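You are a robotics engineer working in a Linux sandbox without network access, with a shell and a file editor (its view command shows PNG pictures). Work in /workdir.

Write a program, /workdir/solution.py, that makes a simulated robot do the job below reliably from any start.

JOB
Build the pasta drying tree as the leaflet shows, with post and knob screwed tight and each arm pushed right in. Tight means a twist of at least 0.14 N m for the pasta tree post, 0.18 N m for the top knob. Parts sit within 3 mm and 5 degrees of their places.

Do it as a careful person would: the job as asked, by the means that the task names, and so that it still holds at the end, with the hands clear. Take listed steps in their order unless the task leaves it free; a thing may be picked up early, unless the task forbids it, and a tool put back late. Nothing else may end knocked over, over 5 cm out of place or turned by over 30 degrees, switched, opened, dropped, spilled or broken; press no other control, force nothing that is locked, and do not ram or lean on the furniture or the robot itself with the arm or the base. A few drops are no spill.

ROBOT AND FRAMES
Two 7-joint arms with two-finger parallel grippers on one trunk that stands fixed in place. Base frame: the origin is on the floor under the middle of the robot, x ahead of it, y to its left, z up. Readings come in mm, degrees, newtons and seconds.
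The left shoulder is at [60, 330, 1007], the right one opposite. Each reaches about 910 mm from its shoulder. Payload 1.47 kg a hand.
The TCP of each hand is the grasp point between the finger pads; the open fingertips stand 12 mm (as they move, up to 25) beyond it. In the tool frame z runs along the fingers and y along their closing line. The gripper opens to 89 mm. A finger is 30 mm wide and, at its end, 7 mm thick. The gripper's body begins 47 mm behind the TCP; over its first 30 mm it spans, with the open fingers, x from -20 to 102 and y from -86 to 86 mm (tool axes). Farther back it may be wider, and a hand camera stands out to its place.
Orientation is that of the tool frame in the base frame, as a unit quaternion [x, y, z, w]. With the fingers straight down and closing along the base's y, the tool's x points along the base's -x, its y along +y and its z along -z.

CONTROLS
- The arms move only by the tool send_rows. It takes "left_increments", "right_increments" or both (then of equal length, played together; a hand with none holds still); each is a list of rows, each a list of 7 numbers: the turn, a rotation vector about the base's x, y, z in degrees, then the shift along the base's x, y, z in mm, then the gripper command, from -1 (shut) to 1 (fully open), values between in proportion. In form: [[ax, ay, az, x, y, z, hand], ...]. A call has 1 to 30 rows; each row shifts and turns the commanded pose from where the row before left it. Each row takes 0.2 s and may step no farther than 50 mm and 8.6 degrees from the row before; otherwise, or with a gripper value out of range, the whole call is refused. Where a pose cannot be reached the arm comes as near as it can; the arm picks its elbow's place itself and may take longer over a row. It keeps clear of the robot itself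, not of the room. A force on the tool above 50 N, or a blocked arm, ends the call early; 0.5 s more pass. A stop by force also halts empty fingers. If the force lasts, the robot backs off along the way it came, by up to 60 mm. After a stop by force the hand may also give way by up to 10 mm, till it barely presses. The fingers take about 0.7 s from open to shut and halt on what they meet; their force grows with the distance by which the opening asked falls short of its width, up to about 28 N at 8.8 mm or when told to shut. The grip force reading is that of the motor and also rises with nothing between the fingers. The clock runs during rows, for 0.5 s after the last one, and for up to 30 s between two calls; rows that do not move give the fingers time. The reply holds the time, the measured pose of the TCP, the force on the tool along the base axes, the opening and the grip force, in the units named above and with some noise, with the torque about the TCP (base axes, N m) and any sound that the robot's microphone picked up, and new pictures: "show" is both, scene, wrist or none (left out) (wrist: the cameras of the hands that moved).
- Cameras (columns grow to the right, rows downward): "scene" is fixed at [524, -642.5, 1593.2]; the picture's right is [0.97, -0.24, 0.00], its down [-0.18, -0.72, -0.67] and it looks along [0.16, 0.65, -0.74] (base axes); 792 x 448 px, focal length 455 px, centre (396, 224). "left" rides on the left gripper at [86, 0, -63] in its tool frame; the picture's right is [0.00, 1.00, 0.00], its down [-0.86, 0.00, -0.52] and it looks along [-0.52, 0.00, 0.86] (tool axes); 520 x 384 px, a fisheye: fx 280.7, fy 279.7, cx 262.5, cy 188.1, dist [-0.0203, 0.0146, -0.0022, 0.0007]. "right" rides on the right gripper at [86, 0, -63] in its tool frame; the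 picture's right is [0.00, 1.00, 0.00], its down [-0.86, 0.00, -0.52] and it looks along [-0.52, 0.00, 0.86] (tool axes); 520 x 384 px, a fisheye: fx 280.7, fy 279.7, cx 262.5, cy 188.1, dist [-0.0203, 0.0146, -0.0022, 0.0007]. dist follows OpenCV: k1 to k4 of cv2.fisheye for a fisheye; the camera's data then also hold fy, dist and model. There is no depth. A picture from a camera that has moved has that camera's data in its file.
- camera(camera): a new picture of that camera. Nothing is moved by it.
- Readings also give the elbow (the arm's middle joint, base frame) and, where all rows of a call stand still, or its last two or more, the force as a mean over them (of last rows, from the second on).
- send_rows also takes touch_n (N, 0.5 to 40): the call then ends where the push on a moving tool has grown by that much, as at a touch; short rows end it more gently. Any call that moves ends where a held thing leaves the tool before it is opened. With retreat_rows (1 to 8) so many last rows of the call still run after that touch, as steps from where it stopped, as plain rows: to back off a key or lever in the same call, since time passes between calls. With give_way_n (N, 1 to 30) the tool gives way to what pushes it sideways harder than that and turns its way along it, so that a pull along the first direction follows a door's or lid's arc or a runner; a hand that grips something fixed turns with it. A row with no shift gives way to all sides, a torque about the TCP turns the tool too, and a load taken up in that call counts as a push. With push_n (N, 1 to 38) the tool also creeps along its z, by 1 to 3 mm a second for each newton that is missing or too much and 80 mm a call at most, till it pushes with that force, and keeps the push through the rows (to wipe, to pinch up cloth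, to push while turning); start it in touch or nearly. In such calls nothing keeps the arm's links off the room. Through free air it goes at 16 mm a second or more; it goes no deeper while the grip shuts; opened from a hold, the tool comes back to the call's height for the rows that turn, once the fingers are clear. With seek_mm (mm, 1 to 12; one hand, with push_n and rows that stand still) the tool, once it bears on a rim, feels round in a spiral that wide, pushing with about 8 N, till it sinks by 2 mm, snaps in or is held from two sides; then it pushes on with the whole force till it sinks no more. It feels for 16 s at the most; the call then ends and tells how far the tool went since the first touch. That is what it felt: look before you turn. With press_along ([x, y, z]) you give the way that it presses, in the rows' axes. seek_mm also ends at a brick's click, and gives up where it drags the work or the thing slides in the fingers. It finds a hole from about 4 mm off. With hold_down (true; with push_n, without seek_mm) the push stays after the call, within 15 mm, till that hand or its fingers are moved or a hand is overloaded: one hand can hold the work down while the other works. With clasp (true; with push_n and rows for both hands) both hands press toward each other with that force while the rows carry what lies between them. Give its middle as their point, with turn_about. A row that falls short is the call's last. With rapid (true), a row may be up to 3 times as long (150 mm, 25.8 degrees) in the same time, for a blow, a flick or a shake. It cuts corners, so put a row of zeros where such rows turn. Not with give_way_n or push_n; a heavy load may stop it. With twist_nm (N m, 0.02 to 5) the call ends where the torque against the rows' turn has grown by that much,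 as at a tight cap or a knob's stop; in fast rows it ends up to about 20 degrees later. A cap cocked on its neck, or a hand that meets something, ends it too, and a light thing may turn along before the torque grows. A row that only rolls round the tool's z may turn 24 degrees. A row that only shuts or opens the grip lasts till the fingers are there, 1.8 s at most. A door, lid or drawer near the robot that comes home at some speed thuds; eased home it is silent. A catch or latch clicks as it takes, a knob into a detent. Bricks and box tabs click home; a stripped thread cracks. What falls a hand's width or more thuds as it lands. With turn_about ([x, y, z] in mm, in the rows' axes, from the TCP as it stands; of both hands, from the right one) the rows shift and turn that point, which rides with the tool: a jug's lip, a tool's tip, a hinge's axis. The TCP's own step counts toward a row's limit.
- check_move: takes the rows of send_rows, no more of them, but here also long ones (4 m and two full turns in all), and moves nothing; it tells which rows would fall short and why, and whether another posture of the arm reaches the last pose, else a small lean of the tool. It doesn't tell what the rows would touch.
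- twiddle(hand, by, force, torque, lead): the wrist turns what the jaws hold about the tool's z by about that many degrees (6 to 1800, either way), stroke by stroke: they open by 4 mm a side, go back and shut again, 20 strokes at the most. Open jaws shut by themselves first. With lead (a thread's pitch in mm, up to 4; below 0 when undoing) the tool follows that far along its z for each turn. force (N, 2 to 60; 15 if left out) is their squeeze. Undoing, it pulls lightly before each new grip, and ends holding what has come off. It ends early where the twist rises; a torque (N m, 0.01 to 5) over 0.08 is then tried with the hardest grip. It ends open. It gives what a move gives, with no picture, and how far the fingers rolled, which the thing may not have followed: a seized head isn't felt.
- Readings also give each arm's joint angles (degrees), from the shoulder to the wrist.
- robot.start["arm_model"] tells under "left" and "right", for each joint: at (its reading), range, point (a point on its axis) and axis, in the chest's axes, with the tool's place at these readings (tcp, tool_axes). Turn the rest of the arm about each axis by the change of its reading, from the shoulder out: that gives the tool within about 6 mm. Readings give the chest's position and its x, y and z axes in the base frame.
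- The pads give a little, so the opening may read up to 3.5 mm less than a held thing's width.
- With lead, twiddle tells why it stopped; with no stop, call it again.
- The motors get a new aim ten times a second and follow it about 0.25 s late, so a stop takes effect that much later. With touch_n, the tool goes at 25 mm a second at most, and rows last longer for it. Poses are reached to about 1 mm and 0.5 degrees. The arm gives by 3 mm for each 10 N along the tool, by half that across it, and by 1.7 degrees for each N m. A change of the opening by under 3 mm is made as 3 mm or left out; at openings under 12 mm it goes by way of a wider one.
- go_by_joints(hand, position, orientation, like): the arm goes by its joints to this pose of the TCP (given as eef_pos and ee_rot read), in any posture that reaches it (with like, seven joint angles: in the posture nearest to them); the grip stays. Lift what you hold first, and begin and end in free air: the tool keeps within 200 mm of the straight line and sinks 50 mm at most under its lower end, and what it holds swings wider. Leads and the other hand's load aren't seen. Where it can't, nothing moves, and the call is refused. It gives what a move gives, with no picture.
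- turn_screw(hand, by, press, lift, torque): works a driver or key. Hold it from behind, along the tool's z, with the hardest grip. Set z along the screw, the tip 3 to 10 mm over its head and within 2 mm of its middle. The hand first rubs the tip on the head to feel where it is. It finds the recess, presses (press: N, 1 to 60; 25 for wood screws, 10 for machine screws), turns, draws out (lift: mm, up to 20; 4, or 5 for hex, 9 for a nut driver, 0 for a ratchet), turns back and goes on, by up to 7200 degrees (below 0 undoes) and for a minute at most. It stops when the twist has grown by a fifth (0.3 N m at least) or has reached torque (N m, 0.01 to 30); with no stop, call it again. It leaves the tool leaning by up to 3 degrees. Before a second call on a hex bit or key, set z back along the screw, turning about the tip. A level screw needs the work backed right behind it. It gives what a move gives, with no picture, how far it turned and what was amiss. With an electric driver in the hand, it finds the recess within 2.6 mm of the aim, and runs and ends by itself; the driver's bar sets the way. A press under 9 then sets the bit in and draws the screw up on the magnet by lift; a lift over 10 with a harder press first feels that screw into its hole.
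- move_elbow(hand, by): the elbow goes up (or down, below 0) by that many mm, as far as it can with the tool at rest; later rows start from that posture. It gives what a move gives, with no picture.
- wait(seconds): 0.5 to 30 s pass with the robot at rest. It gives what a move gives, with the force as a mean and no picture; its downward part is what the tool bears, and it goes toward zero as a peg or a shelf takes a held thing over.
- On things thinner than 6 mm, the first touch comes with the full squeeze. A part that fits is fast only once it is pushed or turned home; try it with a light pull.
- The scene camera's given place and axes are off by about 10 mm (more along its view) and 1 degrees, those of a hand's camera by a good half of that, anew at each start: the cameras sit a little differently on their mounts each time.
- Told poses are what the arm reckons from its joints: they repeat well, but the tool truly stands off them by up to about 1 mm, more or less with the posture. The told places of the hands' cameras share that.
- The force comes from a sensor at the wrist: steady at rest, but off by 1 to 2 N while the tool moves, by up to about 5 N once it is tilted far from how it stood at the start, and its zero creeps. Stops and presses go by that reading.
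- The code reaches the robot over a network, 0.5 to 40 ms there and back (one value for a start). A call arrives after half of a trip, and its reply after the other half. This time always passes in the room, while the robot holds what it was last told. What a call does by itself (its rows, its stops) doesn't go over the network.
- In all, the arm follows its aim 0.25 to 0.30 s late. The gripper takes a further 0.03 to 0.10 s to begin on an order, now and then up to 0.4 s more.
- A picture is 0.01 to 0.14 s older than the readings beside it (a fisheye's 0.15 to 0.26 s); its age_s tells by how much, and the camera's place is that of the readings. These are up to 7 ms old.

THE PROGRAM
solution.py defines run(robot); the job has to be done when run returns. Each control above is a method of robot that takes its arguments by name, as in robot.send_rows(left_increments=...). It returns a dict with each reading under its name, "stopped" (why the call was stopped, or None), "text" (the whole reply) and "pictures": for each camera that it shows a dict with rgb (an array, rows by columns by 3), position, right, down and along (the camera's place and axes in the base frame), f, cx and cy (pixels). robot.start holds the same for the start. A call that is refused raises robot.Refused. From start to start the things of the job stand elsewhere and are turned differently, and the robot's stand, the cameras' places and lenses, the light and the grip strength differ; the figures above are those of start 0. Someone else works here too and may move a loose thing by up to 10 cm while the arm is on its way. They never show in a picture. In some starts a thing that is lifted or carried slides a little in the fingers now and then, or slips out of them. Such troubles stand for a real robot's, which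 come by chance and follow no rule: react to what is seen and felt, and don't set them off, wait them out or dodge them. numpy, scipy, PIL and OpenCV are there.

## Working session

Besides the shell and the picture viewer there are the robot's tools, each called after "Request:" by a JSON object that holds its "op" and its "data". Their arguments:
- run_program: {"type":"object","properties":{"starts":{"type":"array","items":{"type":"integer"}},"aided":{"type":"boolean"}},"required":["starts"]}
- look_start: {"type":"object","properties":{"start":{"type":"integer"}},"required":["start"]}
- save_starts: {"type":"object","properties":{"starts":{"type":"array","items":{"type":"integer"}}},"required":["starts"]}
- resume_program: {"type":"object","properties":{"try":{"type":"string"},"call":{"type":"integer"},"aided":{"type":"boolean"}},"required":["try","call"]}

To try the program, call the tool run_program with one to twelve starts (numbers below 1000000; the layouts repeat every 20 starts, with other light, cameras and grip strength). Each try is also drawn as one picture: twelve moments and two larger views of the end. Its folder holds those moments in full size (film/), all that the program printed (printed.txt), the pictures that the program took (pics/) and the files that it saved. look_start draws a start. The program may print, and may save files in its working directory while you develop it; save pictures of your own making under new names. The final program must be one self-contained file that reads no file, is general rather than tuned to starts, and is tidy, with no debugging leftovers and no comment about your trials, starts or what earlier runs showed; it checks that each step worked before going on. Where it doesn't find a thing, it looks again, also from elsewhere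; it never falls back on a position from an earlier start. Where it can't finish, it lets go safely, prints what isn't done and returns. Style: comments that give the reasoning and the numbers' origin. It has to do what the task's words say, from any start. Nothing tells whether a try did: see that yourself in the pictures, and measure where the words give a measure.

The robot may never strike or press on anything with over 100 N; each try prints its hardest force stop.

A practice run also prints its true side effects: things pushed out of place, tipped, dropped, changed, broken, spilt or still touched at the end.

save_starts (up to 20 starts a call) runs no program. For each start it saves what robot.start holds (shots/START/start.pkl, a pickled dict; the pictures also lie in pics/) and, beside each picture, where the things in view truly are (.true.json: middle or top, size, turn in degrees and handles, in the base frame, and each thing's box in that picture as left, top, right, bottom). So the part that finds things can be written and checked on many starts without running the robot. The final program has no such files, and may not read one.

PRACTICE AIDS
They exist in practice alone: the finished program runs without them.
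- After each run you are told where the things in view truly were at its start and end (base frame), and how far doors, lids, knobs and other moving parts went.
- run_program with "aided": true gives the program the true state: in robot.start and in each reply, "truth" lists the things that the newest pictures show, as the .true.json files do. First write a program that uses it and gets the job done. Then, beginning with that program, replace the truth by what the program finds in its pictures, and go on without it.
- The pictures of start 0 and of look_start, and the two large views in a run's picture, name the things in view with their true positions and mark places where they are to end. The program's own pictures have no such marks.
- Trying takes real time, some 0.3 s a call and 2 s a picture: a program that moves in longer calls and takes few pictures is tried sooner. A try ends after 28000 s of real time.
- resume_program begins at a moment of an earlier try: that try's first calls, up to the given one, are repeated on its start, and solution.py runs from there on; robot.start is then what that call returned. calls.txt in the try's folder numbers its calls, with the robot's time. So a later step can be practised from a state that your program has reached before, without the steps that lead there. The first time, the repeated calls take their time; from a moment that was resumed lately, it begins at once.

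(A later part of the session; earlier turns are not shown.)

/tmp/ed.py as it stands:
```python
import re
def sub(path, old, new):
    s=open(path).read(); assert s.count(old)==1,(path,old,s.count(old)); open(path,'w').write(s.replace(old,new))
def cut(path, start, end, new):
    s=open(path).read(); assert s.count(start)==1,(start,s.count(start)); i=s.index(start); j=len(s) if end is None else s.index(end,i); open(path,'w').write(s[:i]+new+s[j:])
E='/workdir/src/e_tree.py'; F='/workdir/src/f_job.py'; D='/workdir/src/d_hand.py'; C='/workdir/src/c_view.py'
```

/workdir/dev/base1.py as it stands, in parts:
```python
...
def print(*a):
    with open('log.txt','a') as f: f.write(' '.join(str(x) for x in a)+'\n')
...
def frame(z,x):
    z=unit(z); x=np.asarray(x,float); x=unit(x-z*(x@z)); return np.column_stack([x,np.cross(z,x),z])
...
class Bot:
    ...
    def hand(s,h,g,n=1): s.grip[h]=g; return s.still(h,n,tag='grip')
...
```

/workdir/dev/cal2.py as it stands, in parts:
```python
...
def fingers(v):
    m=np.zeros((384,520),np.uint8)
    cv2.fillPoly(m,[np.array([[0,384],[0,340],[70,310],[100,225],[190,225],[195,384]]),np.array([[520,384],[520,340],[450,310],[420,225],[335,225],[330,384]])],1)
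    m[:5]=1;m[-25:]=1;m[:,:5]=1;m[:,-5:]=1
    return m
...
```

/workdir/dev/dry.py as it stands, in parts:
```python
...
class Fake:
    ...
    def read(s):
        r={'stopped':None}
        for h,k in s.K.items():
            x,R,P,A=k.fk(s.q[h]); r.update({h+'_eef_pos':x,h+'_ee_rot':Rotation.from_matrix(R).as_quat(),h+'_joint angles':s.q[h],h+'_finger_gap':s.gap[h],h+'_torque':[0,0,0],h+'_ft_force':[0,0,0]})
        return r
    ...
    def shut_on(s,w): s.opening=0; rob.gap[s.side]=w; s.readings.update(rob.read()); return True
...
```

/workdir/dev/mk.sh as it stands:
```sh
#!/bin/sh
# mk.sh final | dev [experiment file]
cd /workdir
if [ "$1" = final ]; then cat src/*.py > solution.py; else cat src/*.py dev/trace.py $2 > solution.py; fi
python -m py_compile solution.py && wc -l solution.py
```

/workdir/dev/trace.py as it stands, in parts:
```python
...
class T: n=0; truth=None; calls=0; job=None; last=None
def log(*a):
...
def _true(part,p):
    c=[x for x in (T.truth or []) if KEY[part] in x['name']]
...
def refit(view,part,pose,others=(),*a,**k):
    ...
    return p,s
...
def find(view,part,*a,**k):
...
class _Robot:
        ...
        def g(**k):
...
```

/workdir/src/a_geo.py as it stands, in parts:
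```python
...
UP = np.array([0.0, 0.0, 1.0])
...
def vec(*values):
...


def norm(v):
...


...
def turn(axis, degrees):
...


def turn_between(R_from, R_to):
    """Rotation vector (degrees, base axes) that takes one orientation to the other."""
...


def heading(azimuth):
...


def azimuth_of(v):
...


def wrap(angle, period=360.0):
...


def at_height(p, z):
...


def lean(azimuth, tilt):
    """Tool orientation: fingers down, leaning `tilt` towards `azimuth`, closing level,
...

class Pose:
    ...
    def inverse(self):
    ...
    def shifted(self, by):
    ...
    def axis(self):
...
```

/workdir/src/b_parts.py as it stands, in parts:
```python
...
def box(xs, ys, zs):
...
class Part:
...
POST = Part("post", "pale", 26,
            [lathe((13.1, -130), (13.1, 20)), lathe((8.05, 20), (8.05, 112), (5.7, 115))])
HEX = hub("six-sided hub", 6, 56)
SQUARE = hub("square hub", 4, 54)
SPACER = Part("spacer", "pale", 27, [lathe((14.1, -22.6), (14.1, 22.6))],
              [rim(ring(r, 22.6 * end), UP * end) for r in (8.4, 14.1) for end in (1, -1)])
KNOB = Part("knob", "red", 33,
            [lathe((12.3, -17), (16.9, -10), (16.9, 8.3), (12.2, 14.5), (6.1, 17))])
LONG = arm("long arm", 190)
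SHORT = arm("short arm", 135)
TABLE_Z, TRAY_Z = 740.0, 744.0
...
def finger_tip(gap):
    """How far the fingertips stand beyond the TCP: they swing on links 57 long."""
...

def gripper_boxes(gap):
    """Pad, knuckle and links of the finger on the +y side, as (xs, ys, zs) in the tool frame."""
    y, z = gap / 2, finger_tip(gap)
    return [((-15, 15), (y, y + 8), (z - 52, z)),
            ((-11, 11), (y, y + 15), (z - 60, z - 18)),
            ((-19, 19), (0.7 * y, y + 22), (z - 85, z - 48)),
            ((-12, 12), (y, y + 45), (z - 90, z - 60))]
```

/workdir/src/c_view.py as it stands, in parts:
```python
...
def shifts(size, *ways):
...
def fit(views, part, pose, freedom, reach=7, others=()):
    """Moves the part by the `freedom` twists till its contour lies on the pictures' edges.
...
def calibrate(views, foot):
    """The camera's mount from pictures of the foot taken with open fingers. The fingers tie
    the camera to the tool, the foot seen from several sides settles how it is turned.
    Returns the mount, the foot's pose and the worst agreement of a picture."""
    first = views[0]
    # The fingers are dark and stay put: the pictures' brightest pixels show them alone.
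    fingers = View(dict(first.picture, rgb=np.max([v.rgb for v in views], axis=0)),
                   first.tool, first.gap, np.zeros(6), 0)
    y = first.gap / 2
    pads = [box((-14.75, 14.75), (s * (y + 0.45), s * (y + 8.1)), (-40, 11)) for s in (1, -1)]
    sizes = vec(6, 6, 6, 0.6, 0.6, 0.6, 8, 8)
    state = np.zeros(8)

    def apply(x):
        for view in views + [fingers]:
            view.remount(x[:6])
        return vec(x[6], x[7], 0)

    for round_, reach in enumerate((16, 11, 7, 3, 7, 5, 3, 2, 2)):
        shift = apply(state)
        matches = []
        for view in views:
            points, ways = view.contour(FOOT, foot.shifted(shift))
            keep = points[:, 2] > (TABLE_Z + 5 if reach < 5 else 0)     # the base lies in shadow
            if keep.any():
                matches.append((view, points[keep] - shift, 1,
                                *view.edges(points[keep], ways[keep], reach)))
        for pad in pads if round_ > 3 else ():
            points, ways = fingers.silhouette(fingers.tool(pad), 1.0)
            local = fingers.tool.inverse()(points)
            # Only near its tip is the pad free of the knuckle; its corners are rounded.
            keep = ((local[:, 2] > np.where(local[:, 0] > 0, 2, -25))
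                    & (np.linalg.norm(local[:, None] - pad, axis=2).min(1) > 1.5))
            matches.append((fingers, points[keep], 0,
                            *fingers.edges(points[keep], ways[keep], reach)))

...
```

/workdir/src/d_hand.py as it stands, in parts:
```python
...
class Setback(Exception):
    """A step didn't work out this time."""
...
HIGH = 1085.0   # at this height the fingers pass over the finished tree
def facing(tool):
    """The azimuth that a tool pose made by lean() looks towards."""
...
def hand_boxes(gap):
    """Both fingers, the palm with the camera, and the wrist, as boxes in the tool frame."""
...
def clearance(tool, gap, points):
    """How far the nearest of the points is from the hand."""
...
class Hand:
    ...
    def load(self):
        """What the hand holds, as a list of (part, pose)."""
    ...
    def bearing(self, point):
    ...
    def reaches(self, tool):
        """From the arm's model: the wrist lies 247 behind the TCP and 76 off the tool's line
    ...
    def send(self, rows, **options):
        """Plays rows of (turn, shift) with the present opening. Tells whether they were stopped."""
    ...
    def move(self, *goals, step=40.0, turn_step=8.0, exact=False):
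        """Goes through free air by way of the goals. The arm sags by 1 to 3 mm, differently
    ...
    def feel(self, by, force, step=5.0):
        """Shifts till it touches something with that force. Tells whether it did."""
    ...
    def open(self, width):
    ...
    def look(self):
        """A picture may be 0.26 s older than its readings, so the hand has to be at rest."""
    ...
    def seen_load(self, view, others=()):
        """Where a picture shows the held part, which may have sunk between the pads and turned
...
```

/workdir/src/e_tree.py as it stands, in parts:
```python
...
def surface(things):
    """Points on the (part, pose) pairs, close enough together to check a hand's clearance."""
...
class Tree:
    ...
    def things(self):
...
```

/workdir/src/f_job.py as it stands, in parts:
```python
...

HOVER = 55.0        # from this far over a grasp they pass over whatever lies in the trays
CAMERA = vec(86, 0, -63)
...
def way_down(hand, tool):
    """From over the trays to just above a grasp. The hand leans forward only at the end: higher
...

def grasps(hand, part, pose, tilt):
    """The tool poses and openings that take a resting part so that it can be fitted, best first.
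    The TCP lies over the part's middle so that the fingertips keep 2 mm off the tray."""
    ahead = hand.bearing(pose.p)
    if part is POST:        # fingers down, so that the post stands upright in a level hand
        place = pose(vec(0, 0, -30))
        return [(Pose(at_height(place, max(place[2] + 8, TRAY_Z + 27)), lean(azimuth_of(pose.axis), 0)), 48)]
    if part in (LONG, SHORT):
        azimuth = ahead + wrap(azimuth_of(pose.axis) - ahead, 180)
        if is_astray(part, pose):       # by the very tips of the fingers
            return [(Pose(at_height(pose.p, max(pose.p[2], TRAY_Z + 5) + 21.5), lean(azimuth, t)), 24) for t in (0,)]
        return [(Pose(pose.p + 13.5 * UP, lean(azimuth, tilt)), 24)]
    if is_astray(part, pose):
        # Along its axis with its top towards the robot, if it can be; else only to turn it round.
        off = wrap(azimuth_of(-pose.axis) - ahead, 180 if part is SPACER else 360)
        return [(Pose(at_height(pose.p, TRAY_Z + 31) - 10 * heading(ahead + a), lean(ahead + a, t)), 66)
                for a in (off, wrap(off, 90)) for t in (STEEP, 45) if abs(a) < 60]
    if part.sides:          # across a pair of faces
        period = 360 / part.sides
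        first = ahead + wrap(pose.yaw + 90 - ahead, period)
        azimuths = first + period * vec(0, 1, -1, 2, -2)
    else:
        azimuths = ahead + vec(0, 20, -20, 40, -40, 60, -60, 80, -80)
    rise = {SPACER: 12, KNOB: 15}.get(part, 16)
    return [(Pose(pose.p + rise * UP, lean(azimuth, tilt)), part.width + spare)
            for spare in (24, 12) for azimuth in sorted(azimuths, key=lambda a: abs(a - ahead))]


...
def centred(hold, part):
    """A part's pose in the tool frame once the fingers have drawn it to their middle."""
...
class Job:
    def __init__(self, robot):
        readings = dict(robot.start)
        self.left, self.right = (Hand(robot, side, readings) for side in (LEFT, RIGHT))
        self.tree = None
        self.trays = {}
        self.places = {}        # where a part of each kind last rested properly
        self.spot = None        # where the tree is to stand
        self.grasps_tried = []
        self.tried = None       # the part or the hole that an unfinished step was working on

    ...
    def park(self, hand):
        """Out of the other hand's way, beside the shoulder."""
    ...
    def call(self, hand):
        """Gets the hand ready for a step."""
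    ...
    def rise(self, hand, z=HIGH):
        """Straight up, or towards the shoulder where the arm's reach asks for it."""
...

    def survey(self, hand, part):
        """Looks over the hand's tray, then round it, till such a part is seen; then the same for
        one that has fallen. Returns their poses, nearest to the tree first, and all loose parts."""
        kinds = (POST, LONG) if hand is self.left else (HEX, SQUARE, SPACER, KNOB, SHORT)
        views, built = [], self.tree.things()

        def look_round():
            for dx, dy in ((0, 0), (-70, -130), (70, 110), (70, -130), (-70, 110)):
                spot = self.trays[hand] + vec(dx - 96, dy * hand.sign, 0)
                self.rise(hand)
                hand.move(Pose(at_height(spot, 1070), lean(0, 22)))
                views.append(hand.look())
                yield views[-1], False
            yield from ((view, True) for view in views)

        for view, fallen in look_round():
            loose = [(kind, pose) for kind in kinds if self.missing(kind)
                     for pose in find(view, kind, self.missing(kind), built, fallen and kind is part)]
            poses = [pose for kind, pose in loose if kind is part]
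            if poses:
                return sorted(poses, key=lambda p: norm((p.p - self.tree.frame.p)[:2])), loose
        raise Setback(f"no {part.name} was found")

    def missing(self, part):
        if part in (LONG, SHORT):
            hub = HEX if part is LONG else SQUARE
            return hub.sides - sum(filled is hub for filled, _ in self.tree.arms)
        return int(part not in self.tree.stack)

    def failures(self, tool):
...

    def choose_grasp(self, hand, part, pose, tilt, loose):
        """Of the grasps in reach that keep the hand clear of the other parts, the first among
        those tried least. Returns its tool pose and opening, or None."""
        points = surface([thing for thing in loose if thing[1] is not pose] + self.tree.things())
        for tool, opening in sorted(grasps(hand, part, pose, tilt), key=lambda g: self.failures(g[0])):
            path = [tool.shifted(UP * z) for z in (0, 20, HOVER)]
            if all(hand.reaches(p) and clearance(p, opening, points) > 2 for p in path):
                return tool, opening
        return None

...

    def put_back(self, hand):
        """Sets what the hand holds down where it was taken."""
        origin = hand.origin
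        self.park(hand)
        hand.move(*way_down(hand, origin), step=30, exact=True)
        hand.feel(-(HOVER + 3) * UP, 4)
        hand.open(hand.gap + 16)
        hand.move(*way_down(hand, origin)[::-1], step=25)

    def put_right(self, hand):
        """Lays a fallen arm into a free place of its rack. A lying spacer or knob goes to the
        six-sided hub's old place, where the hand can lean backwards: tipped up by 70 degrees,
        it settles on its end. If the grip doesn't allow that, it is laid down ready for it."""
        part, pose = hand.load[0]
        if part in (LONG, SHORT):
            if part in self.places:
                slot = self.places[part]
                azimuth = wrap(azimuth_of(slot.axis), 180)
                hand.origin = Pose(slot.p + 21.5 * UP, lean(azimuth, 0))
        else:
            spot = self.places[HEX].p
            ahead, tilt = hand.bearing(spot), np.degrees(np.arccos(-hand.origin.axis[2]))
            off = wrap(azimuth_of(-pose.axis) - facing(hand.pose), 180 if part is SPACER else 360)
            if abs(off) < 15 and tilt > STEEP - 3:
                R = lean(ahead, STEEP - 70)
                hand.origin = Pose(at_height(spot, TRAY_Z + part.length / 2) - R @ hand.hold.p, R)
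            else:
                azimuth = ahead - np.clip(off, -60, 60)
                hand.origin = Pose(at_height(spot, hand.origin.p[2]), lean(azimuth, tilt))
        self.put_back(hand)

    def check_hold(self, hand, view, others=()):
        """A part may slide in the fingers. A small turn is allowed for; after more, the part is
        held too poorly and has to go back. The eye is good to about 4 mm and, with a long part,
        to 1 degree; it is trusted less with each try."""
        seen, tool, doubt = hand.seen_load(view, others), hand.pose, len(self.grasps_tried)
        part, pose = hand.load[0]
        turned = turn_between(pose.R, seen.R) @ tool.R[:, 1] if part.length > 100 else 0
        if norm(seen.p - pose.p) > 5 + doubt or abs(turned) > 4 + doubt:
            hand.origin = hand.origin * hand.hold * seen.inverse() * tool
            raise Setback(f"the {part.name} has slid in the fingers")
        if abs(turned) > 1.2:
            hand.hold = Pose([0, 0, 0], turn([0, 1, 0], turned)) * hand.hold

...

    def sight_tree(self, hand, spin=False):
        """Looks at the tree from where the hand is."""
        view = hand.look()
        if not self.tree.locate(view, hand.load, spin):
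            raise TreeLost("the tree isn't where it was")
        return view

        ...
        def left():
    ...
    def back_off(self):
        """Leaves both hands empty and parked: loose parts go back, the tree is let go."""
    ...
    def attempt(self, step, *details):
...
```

```bash
cd /workdir && cat > /tmp/e6.py <<'EOF'
exec(open('/tmp/ed.py').read())
cut(F,'def grasps(hand, part, pose, tilt):','    if part.sides:          # across','''def rescues(hand, part, pose):
    """The tool poses and openings that take a fallen part so that it can be put right."""
    ahead = hand.bearing(pose.p)
    if part in (LONG, SHORT):
        # Fingers down, as deep and as wide as the neighbours allow. Shut, they end 25 past the TCP.
        R = lean(ahead + wrap(azimuth_of(pose.axis) - ahead, 180), 0)
        return [(Pose(at_height(pose.p, max(pose.p[2] - depth, TRAY_Z + 1.5) + 25)
                      + along * R[:, 0] + aside * R[:, 1], R), opening)
                for opening, aside in ((24, 0), (17, 0), (17, 3), (17, -3))
                for depth in (20, 6) for along in (0, 20, -20)]
    # Along its axis with its top towards the robot, if it can be; else only to turn it round.
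    off = wrap(azimuth_of(-pose.axis) - ahead, 180 if part is SPACER else 360)
    return [(Pose(at_height(pose.p, TRAY_Z + 31) - 10 * heading(ahead + a), lean(ahead + a, tilt)),
             opening) for a in (off, wrap(off, 90)) if abs(a) < 60
            for tilt in (STEEP, 30, 0) for opening in (60, 44) if opening > part.length or a == off]


def grasps(hand, part, pose, tilt):
    """The tool poses and openings that take a resting part so that it can be fitted, best first.
    The TCP lies over the part's middle so that the fingertips keep 2 mm off the tray."""
    ahead = hand.bearing(pose.p)
    if part is POST:        # fingers down, so that the post stands upright in a level hand
        place = pose(vec(0, 0, -30))
        place[2] = max(place[2] + 8, TRAY_Z + 27)
        return [(Pose(place, lean(azimuth_of(pose.axis), 0)), opening) for opening in (48, 36)]
    if part in (LONG, SHORT):
        azimuth = ahead + wrap(azimuth_of(pose.axis) - ahead, 180)
        return [(Pose(pose.p + 13.5 * UP, lean(azimuth, tilt)), opening) for opening in (24, 17)]
''')
cut(F,'    def survey(self, hand, part):','    def missing(self, part):','''    def survey(self, hand, part):
        """Looks over the hand's tray, then round it, till such a part is seen. Returns their
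        poses, nearest to the tree first, and all loose parts."""
        kinds = (POST, LONG) if hand is self.left else (HEX, SQUARE, SPACER, KNOB, SHORT)
        for dx, dy in ((0, 0), (-70, -130), (70, 110), (70, -130), (-70, 110)):
            spot = self.trays[hand] + vec(dx - 96, dy * hand.sign, 0)
            self.rise(hand)
            hand.move(Pose(at_height(spot, 1070), lean(0, 22)))
            view = hand.look()
            loose = [(kind, pose) for kind in kinds if self.missing(kind)
                     for pose in find(view, kind, self.missing(kind), self.tree.things())]
            poses = [pose for kind, pose in loose if kind is part]
            if poses:
                return sorted(poses, key=lambda p: norm((p.p - self.tree.frame.p)[:2])), loose
        raise Setback(f"no {part.name} was found")

    def is_astray(self, part, pose):
        """Whether the part has to be put right before it can be taken for the tree. An arm has to
        lie in a slot of its rack; they are 35 apart."""
        if part in (LONG, SHORT) and part in self.places:
            seen = self.places[part].inverse() * pose
            down, across, along = np.abs([seen.p[0], wrap(seen.p[1], 35), seen.p[2]])
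            return down > 2 or across > 3.5 or along > 15 or norm(seen.axis[:2]) > 0.04
        return part in (SPACER, KNOB) and pose.axis[2] < 0.5

''')
cut(F,'    def choose_grasp(','    def put_back(self, hand):','''    def choose_grasp(self, hand, part, pose, tilt, neighbours):
        """Of the grasps in reach that keep the hand clear of the other parts, the first among
        those tried least; one with 2 mm to spare if there is one. Returns its tool pose and
        opening, or None."""
        points, options = surface(neighbours + self.tree.things()), []
        for tool, opening in (rescues(hand, part, pose) if self.is_astray(part, pose)
                              else grasps(hand, part, pose, tilt)):
            path = [tool.shifted(UP * z) for z in (0, 20, HOVER)]
            room = min(clearance(p, opening, points) * hand.reaches(p) for p in path)
            if room > 0:
                options.append((self.failures(tool), room < 2, len(options), (tool, opening)))
        return min(options)[-1] if options else None

    def pick(self, hand, part, tilt):
        """Takes such a part out of its tray, with the hand leaning that much."""
        for _ in range(8):
            poses, loose = self.survey(hand, part)
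            options = []
            for pose in poses:
                neighbours = [thing for thing in loose if thing[1] is not pose]
                if grasp := self.choose_grasp(hand, part, pose, tilt, neighbours):
                    options.append((*grasp, pose, neighbours))
            if not options:
                continue
            tool, hand.opening, pose, neighbours = min(options, key=lambda o: self.failures(o[0]))
            self.places.setdefault(part, pose)
            try:
                hand.move(*way_down(hand, tool))
                astray = self.take(hand, part, pose, tilt, neighbours)
            finally:
                self.grasps_tried.append(tool)
            hand.move(*way_down(hand, hand.pose.shifted(-HOVER * UP))[::-1], step=25)
            if hand.part and not astray:
                return
            if hand.part:
                self.put_back(hand)
        raise Setback(f"the {part.name} couldn't be picked up")

    def take(self, hand, part, pose, tilt, neighbours):
        """Someone may move the part meanwhile, so it is looked at again from just above and from
        between the fingers. Ends above it again, with it or without. Tells whether it was astray."""
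        pose, score = refit(hand.look(), part, pose)
        astray = self.is_astray(part, pose)
        grasp = score > 0.55 and self.choose_grasp(hand, part, pose, tilt, neighbours)
        if not grasp:
            return astray
        tool, hand.opening = grasp
        hand.move(tool.shifted(HOVER * UP), exact=True)
        if not hand.feel(-HOVER * UP, 4):
            hand.move(tool, exact=True)
            seen, score = (pose, 1) if astray else refit(hand.look(), part, pose)
            if score > 0.45 and norm(seen.p - pose.p) < 3:
                hold = centred(hand.pose.inverse() * seen, part)
                if hand.shut_on(part.width) or astray and abs(hand.gap - part.length) < 4:
                    hand.part, hand.hold = part, hold
                    hand.origin = self.remedy(hand) if astray else hand.pose
                else:
                    hand.open(grasp[1])
        hand.move(tool.shifted(HOVER * UP), step=12)
        return astray

''')
cut(F,'    def put_right(self, hand):','    def check_hold(','''    def remedy(self, hand):
        """The tool pose that puts a fallen part right. An arm goes into the slot that was emptied
        first. A lying spacer or knob goes to the six-sided hub's old place, where the hand can
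        lean backwards: tipped up by 70 degrees, it settles on its end. If the grip doesn't allow
        that, it is laid down there ready for it."""
        part, pose = hand.load[0]
        tool = hand.pose
        if part in (LONG, SHORT):
            slot = self.places[part]
            R = lean(wrap(azimuth_of(slot.axis), 180), 0)
            return Pose(slot.p - R @ hand.hold.p, R)
        spot = self.places[HEX].p
        ahead, tilt = hand.bearing(spot), np.degrees(np.arccos(-tool.axis[2]))
        off = wrap(azimuth_of(-pose.axis) - facing(tool), 180 if part is SPACER else 360)
        if abs(off) < 15 and tilt > STEEP - 3:
            R = lean(ahead, STEEP - 70)
            return Pose(at_height(spot, TRAY_Z + part.length / 2) - R @ hand.hold.p, R)
        return Pose(at_height(spot, tool.p[2]), lean(ahead - np.clip(off, -60, 60), tilt))

''')
cut(F,'    def check_hold(','    def sight_tree(','''    def check_hold(self, hand, view, error=4.0, others=()):
        """A part may slide in the fingers. A little is allowed for, if it is more than the eye's
        error (mm, and 1.2 degrees with a long part). After more, the part is held too poorly and
        has to go back; the eye is trusted less with each try."""
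        seen, tool, doubt = hand.seen_load(view, others), hand.pose, len(self.grasps_tried)
        part, pose = hand.load[0]
        turned = turn_between(pose.R, seen.R) @ tool.R[:, 1] if part.length > 100 else 0
        if norm(seen.p - pose.p) > 5 + doubt or abs(turned) > 4 + doubt:
            hand.origin = hand.origin * hand.hold * seen.inverse() * tool
            raise Setback(f"the {part.name} has slid in the fingers")
        if abs(turned) > 1.2:
            pose = Pose(pose.p, turn(tool.R[:, 1], turned) @ pose.R)
        hand.hold = tool.inverse() * Pose(seen.p if norm(seen.p - pose.p) > error else pose.p, pose.R)

    def show(self, hand):
        """An arm is so thin that the hand's own camera, which looks along the pads, can't tell
        how it lies between them. So the other hand looks at it from the side, over the tree's
        top, and so flatly that the table, which has its colour, isn't behind it."""
        other = self.other(hand)
        self.rise(hand)
        hand.move(Pose([680, 330 * hand.sign, HIGH + 25], lean(0, 31)))
        other.move(Pose([640, 120 * hand.sign, 1180],
                        turn([1, 0, 0], 50 * hand.sign) @ lean(0, 31)))
        view, tool, tip = other.look(), hand.pose, finger_tip(hand.gap)
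        self.park(other)
        # The two arms' errors add up to 3 mm. With the pads as the picture's datum, 1.3 are left.
        knuckles = Part("knuckles", "dark", 0, [box((-18, 18), (-15, 15), (-80, tip - 36))])
        seen, score = fit([view], Part("pads", "dark", 0, pads(hand.gap)), tool,
                          shifts(3, tool.R[:, 0], tool.axis), 5, [(knuckles, tool), *hand.load])
        if score > 0.5:
            view.eye = view.eye.shifted(tool.p - seen.p)
        body = Part("hand", "dark", 0, [box(*b) for b in hand_boxes(hand.gap)])
        self.check_hold(hand, view, 2.0, [(body, tool)])

''')
sub(F,'''self.places = {}        # where a part of each kind last rested properly''','''self.places = {}        # where the first part of each kind was taken from''')
sub(F,'''HOVER = 55.0        # from this far over a grasp they pass over whatever lies in the trays''','''HOVER = 55.0        # this far over a grasp, the fingers pass over whatever lies in the trays''')
B='/workdir/src/b_parts.py'
sub(B,'''def gripper_boxes(gap):''','''def pads(gap):
    """The two finger pads as they are seen, in the tool frame."""
    y, z = gap / 2, finger_tip(gap)
    return [box((-14.75, 14.75), (side * (y + 0.45), side * (y + 8.1)), (z - 52, z - 0.3))
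            for side in (1, -1)]


def gripper_boxes(gap):''')
EOF
python /tmp/e6.py; python -c "
import numpy as np
print(np.sqrt(57**2-(88.8/2-8)**2)-32)"; grep -n "is_astray\|put_right\|resting_poses" src/*.py dev/trace.py dev/dry.py
```

```text
11.863880357305376
src/c_view.py:262:def resting_poses(part):
src/c_view.py:335:        fallen = [fit_from(start.shifted(at_height(pose.p, 0))) for start in resting_poses(part)
src/c_view.py:344:            for guess in guesses(view, part, resting_poses(part), count + 2, others)]
src/f_job.py:137:            for foot in guesses(view, FOOT, resting_poses(FOOT), 1, ()):
src/f_job.py:184:    def is_astray(self, part, pose):
src/f_job.py:208:        for tool, opening in (rescues(hand, part, pose) if self.is_astray(part, pose)
src/f_job.py:245:        astray = self.is_astray(part, pose)
src/f_job.py:339:            for foot in guesses(view, FOOT, resting_poses(FOOT), 1, ()):
```

```bash
cd /workdir && cat > /tmp/e7.py <<'EOF'
exec(open('/tmp/ed.py').read())
B='/workdir/src/b_parts.py'
sub(B,'(z - 52, z - 0.3))','(z - 51, z - 0.8))')
sub(C,'''    y = first.gap / 2
    pads = [box((-14.75, 14.75), (s * (y + 0.45), s * (y + 8.1)), (-40, 11)) for s in (1, -1)]
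''','')
sub(C,'for pad in pads if round_ > 3 else ():','for pad in pads(first.gap) if round_ > 3 else ():')
EOF
python /tmp/e7.py; cat > dev/x_rec.py <<'EOF'
_take0=Job.take
def _take(s,hand,part,pose,tilt,nb):
    a=_take0(s,hand,part,pose,tilt,nb); log('   took',part.name,'astray' if a else '',bool(hand.part),hand.opening)
    if hand.part and not a and T.armed:
        T.armed=False; h=T.rng.uniform(20,150); g=hand.pose.shifted((h-HOVER)*UP)
        if h>HOVER+15: g=Pose(g.p,hand.pose.R if tilt<45 else lean(facing(g),tilt-(h-70)/4))
        hand.move(g,step=20); hand.part=None; hand.opening=part.width+4
        hand.send([np.r_[T.rng.normal(0,2,3),T.rng.normal(0,3,2),12]]*4); hand.open(0)
        log('DROP',part.name,'h%d'%h); raise Setback('dropped on purpose')
    return a
Job.take=_take
def experiment(robot):
    job=Job(robot); job.attempt(job.get_ready)
    T.rng=np.random.default_rng(int(abs(job.tree.frame.p[0]*1000+job.tree.frame.p[1]*77))%100000)
    def arm(hand,part,tilt):
        log('== STEP trial',part.name,'call',T.calls); job.call(hand); job.pick(hand,part,tilt); job.show(hand)
        x=_true(part,hand.load[0][1].p); log('RESULT',part.name,'hold err',hand.load[0][1].p-x['centre'],'call',T.calls); job.put_back(hand)
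    def go(*a,drop=True):
        T.armed=drop
        try: job.attempt(*a)
        except Setback as e: log('FAILED',e); return False
        return True
    if go(job.set_post) and go(job.screw,POST,drop=False) and go(job.place_tree,drop=False):
        for part in (HEX,SPACER,SQUARE,KNOB):
            if not go(job.thread,part,drop=part in (SPACER,KNOB)): break
    for hand,part in ((job.right,SHORT),(job.left,LONG)):
        for k in range(4):
            if not go(arm,hand,part,(25,35)[k%2]): break
    job.back_off()
EOF
dev/mk.sh dev dev/x_rec.py; sed -n 1,60p dev/dry.py | grep -n "refit\|find\|show\|check_hold\|survey"
```

```text
1869 solution.py
57:    global find,refit,free_spot
```

```bash
cd /workdir && python -m pyflakes solution.py 2>&1 | head; cat dev/dry.py | head -70
```

```text
python3.13: No module named pyflakes
# kinematic dry run of the real Job code: python dev/dry.py starts... [v]
import sys,pickle,json,glob,os
sys.path.insert(0,'/workdir/dev')
from kin import Kin
exec(''.join(open(f).read() for f in sorted(glob.glob('/workdir/src/*.py'))))
np.set_printoptions(precision=0,suppress=True,linewidth=200)
exec(os.environ.get('SET',''))
KEY={FOOT:'foot',POST:'post',HEX:'six',SQUARE:'square',SPACER:'spacer',KNOB:'knob',LONG:'long',SHORT:'short'}
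VERB='v' in sys.argv
def who():
    f=sys._getframe(2)
    while f.f_code.co_name in('send','send_rows','move','shift','feel','swing','worm','open','<genexpr>','play'): f=f.f_back
    return f.f_code.co_name
class Fake:
    class Refused(Exception): pass
    def __init__(s,n):
        st=pickle.load(open(f'/workdir/shots/{n}/start.pkl','rb')); s.K={h:Kin(st,h) for h in(LEFT,RIGHT)}
        s.q={h:np.array(st[h+'_joint angles']) for h in s.K}; s.gap={h:88.8 for h in s.K}; s.start=s.read(); s.job=None; s.stat={}
    def read(s):
        r={'stopped':None}
        for h,k in s.K.items():
            x,R,P,A=k.fk(s.q[h]); r.update({h+'_eef_pos':x,h+'_ee_rot':Rotation.from_matrix(R).as_quat(),h+'_joint angles':s.q[h],h+'_finger_gap':s.gap[h],h+'_torque':[0,0,0],h+'_ft_force':[0,0,0]})
        return r
    def note(s,key,v,w,q):
        if key not in s.stat or v<s.stat[key][0]: s.stat[key]=(v,w,q.copy())
    def go_by_joints(s,hand,position,orientation,like):
        s.q[hand],e=s.K[hand].ik(np.array(position),Rotation.from_quat(orientation).as_matrix(),like); assert e<1; return s.read()
    def move_elbow(s,hand,by):
        x,R,_,_=s.K[hand].fk(s.q[hand]); q=s.q[hand].copy()
        for _ in range(30): q[2]*=.8; q,e=s.K[hand].ik(x,R,q)
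        s.q[hand]=q; return s.read()
    def send_rows(s,turn_about=None,**k):
        h=LEFT if 'left_increments' in k else RIGHT; kin=s.K[h]; q=s.q[h]; x,R,_,_=kin.fk(q); w=who(); hand=getattr(s.job,h)
        rows=np.array(k[h+'_increments']); t=s.job.tree; P=surface([x for x in t.things() if not (w=='push' and norm(x[1].p-hand.pose.p)<30)]) if t else []
        if hand.opening: s.gap[h]=hand.opening
        c=None if turn_about is None else x+turn_about
        for row in rows:
            if not row[:6].any(): continue
            if c is not None: c=c+row[3:6]; x=x+row[3:6]
            q0=q; n=2
            for _ in range(n):
                Q=turn(row[:3],1/n); R=Q@R; x=x+row[3:6]/n if c is None else c+Q@(x-c)
                q,e=kin.ik(x,R,q,it=6,margin=0)
            X,_,PP,A=kin.fk(q); Jm=np.vstack([np.cross(A,X-PP).T,200*A.T]); tool=Pose(x,R)
            s.note('err',-e,w,q); s.note('limit',np.minimum(q-kin.rng[:,0],kin.rng[:,1]-q)[[0,1,2,4,5,6]].min(),w,q); s.note('J4',q[3],w,q)
            s.note('sv',np.linalg.svd(Jm)[1][-1],w,q); s.note('speed',-np.abs(q-q0).max(),w,q)
            if len(P):
                s.note('hand',clearance(tool,s.gap[h],P) if w not in('lower','stroke','turn_till_stiff','place_tree','grip_stack','push_home','align_hubs') else 99,w,q)
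                links=np.vstack([np.linspace(PP[3],PP[4],8),np.linspace(PP[4],PP[6],4)])
                s.note('links',np.linalg.norm(links[:,None]-P[::5],axis=2).min()-55,w,q); s.note('linkz',links[:,2].min()-55-740,w,q)
                if hand.part in(LONG,SHORT) and w not in('push','enter'):
                    rod=(tool*hand.hold)(np.outer(np.linspace(hand.part.low,hand.part.high,25),UP)); s.note('rod',np.linalg.norm(rod[:,None]-P,axis=2).min()-5,w,q)
        s.q[h]=q
        if VERB and rows[:,:6].any(): print('     ',w,h[0],x,q)
        return s.read()
def dry(n,seed=None):
    global find,refit,free_spot
    rob=Fake(n); job=rob.job=Job(rob); tr=json.load(open(f'/workdir/shots/{n}/pics/000_scene.true.json'))['things']; loose={}
    rs=np.random.RandomState(seed or 0)
    for p,k in KEY.items():
        X=[x for x in tr if k in x['name']]
        loose[p]=[lying(at_height(x['centre'],766 if p is POST else 761),x['yaw']+(90 if p is POST else 0)) if p in(POST,LONG,SHORT) else standing(x['centre'],x['yaw']+(90 if p is HEX else 0)) for x in X]
        if not X: return print(n,'lacks',k)
    loose[FOOT][0].p[2]=740
    if loose[POST][0].axis[0]<0: loose[POST][0]=lying(loose[POST][0].p,azimuth_of(-loose[POST][0].axis))
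    find=lambda view,kind,*a: loose[kind]
    refit=lambda view,part,pose:(pose,1)
    gap=(loose[POST][0].p[1]+loose[HEX][0].p[1])/2
    free_spot=lambda *a: vec(max(640,loose[LONG][0].p[0]-80),np.clip(40,gap-35,gap+35),740)
    Hand.look=lambda s:None
```

```bash
cd /workdir && ls runs | tail -5 && wc -l src/*.py dev/x_rec.py solution.py && cat dev/x_rec.py && cat dev/mk.sh
```

```text
040_start5
040_start6
040_start7
040_start8
040_start9
    99 src/a_geo.py
    99 src/b_parts.py
   373 src/c_view.py
   212 src/d_hand.py
   126 src/e_tree.py
   790 src/f_job.py
    29 dev/x_rec.py
  1869 solution.py
  3597 total
_take0=Job.take
def _take(s,hand,part,pose,tilt,nb):
    a=_take0(s,hand,part,pose,tilt,nb); log('   took',part.name,'astray' if a else '',bool(hand.part),hand.opening)
    if hand.part and not a and T.armed:
        T.armed=False; h=T.rng.uniform(20,150); g=hand.pose.shifted((h-HOVER)*UP)
        if h>HOVER+15: g=Pose(g.p,hand.pose.R if tilt<45 else lean(facing(g),tilt-(h-70)/4))
        hand.move(g,step=20); hand.part=None; hand.opening=part.width+4
        hand.send([np.r_[T.rng.normal(0,2,3),T.rng.normal(0,3,2),12]]*4); hand.open(0)
        log('DROP',part.name,'h%d'%h); raise Setback('dropped on purpose')
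    return a
Job.take=_take
def experiment(robot):
    job=Job(robot); job.attempt(job.get_ready)
    T.rng=np.random.default_rng(int(abs(job.tree.frame.p[0]*1000+job.tree.frame.p[1]*77))%100000)
    def arm(hand,part,tilt):
        log('== STEP trial',part.name,'call',T.calls); job.call(hand); job.pick(hand,part,tilt); job.show(hand)
        x=_true(part,hand.load[0][1].p); log('RESULT',part.name,'hold err',hand.load[0][1].p-x['centre'],'call',T.calls); job.put_back(hand)
    def go(*a,drop=True):
        T.armed=drop
        try: job.attempt(*a)
        except Setback as e: log('FAILED',e); return False
        return True
    if go(job.set_post) and go(job.screw,POST,drop=False) and go(job.place_tree,drop=False):
        for part in (HEX,SPACER,SQUARE,KNOB):
            if not go(job.thread,part,drop=part in (SPACER,KNOB)): break
    for hand,part in ((job.right,SHORT),(job.left,LONG)):
        for k in range(4):
            if not go(arm,hand,part,(25,35)[k%2]): break
    job.back_off()
#!/bin/sh
# mk.sh final | dev [experiment file]
cd /workdir
if [ "$1" = final ]; then cat src/*.py > solution.py; else cat src/*.py dev/trace.py $2 > solution.py; fi
python -m py_compile solution.py && wc -l solution.py
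```

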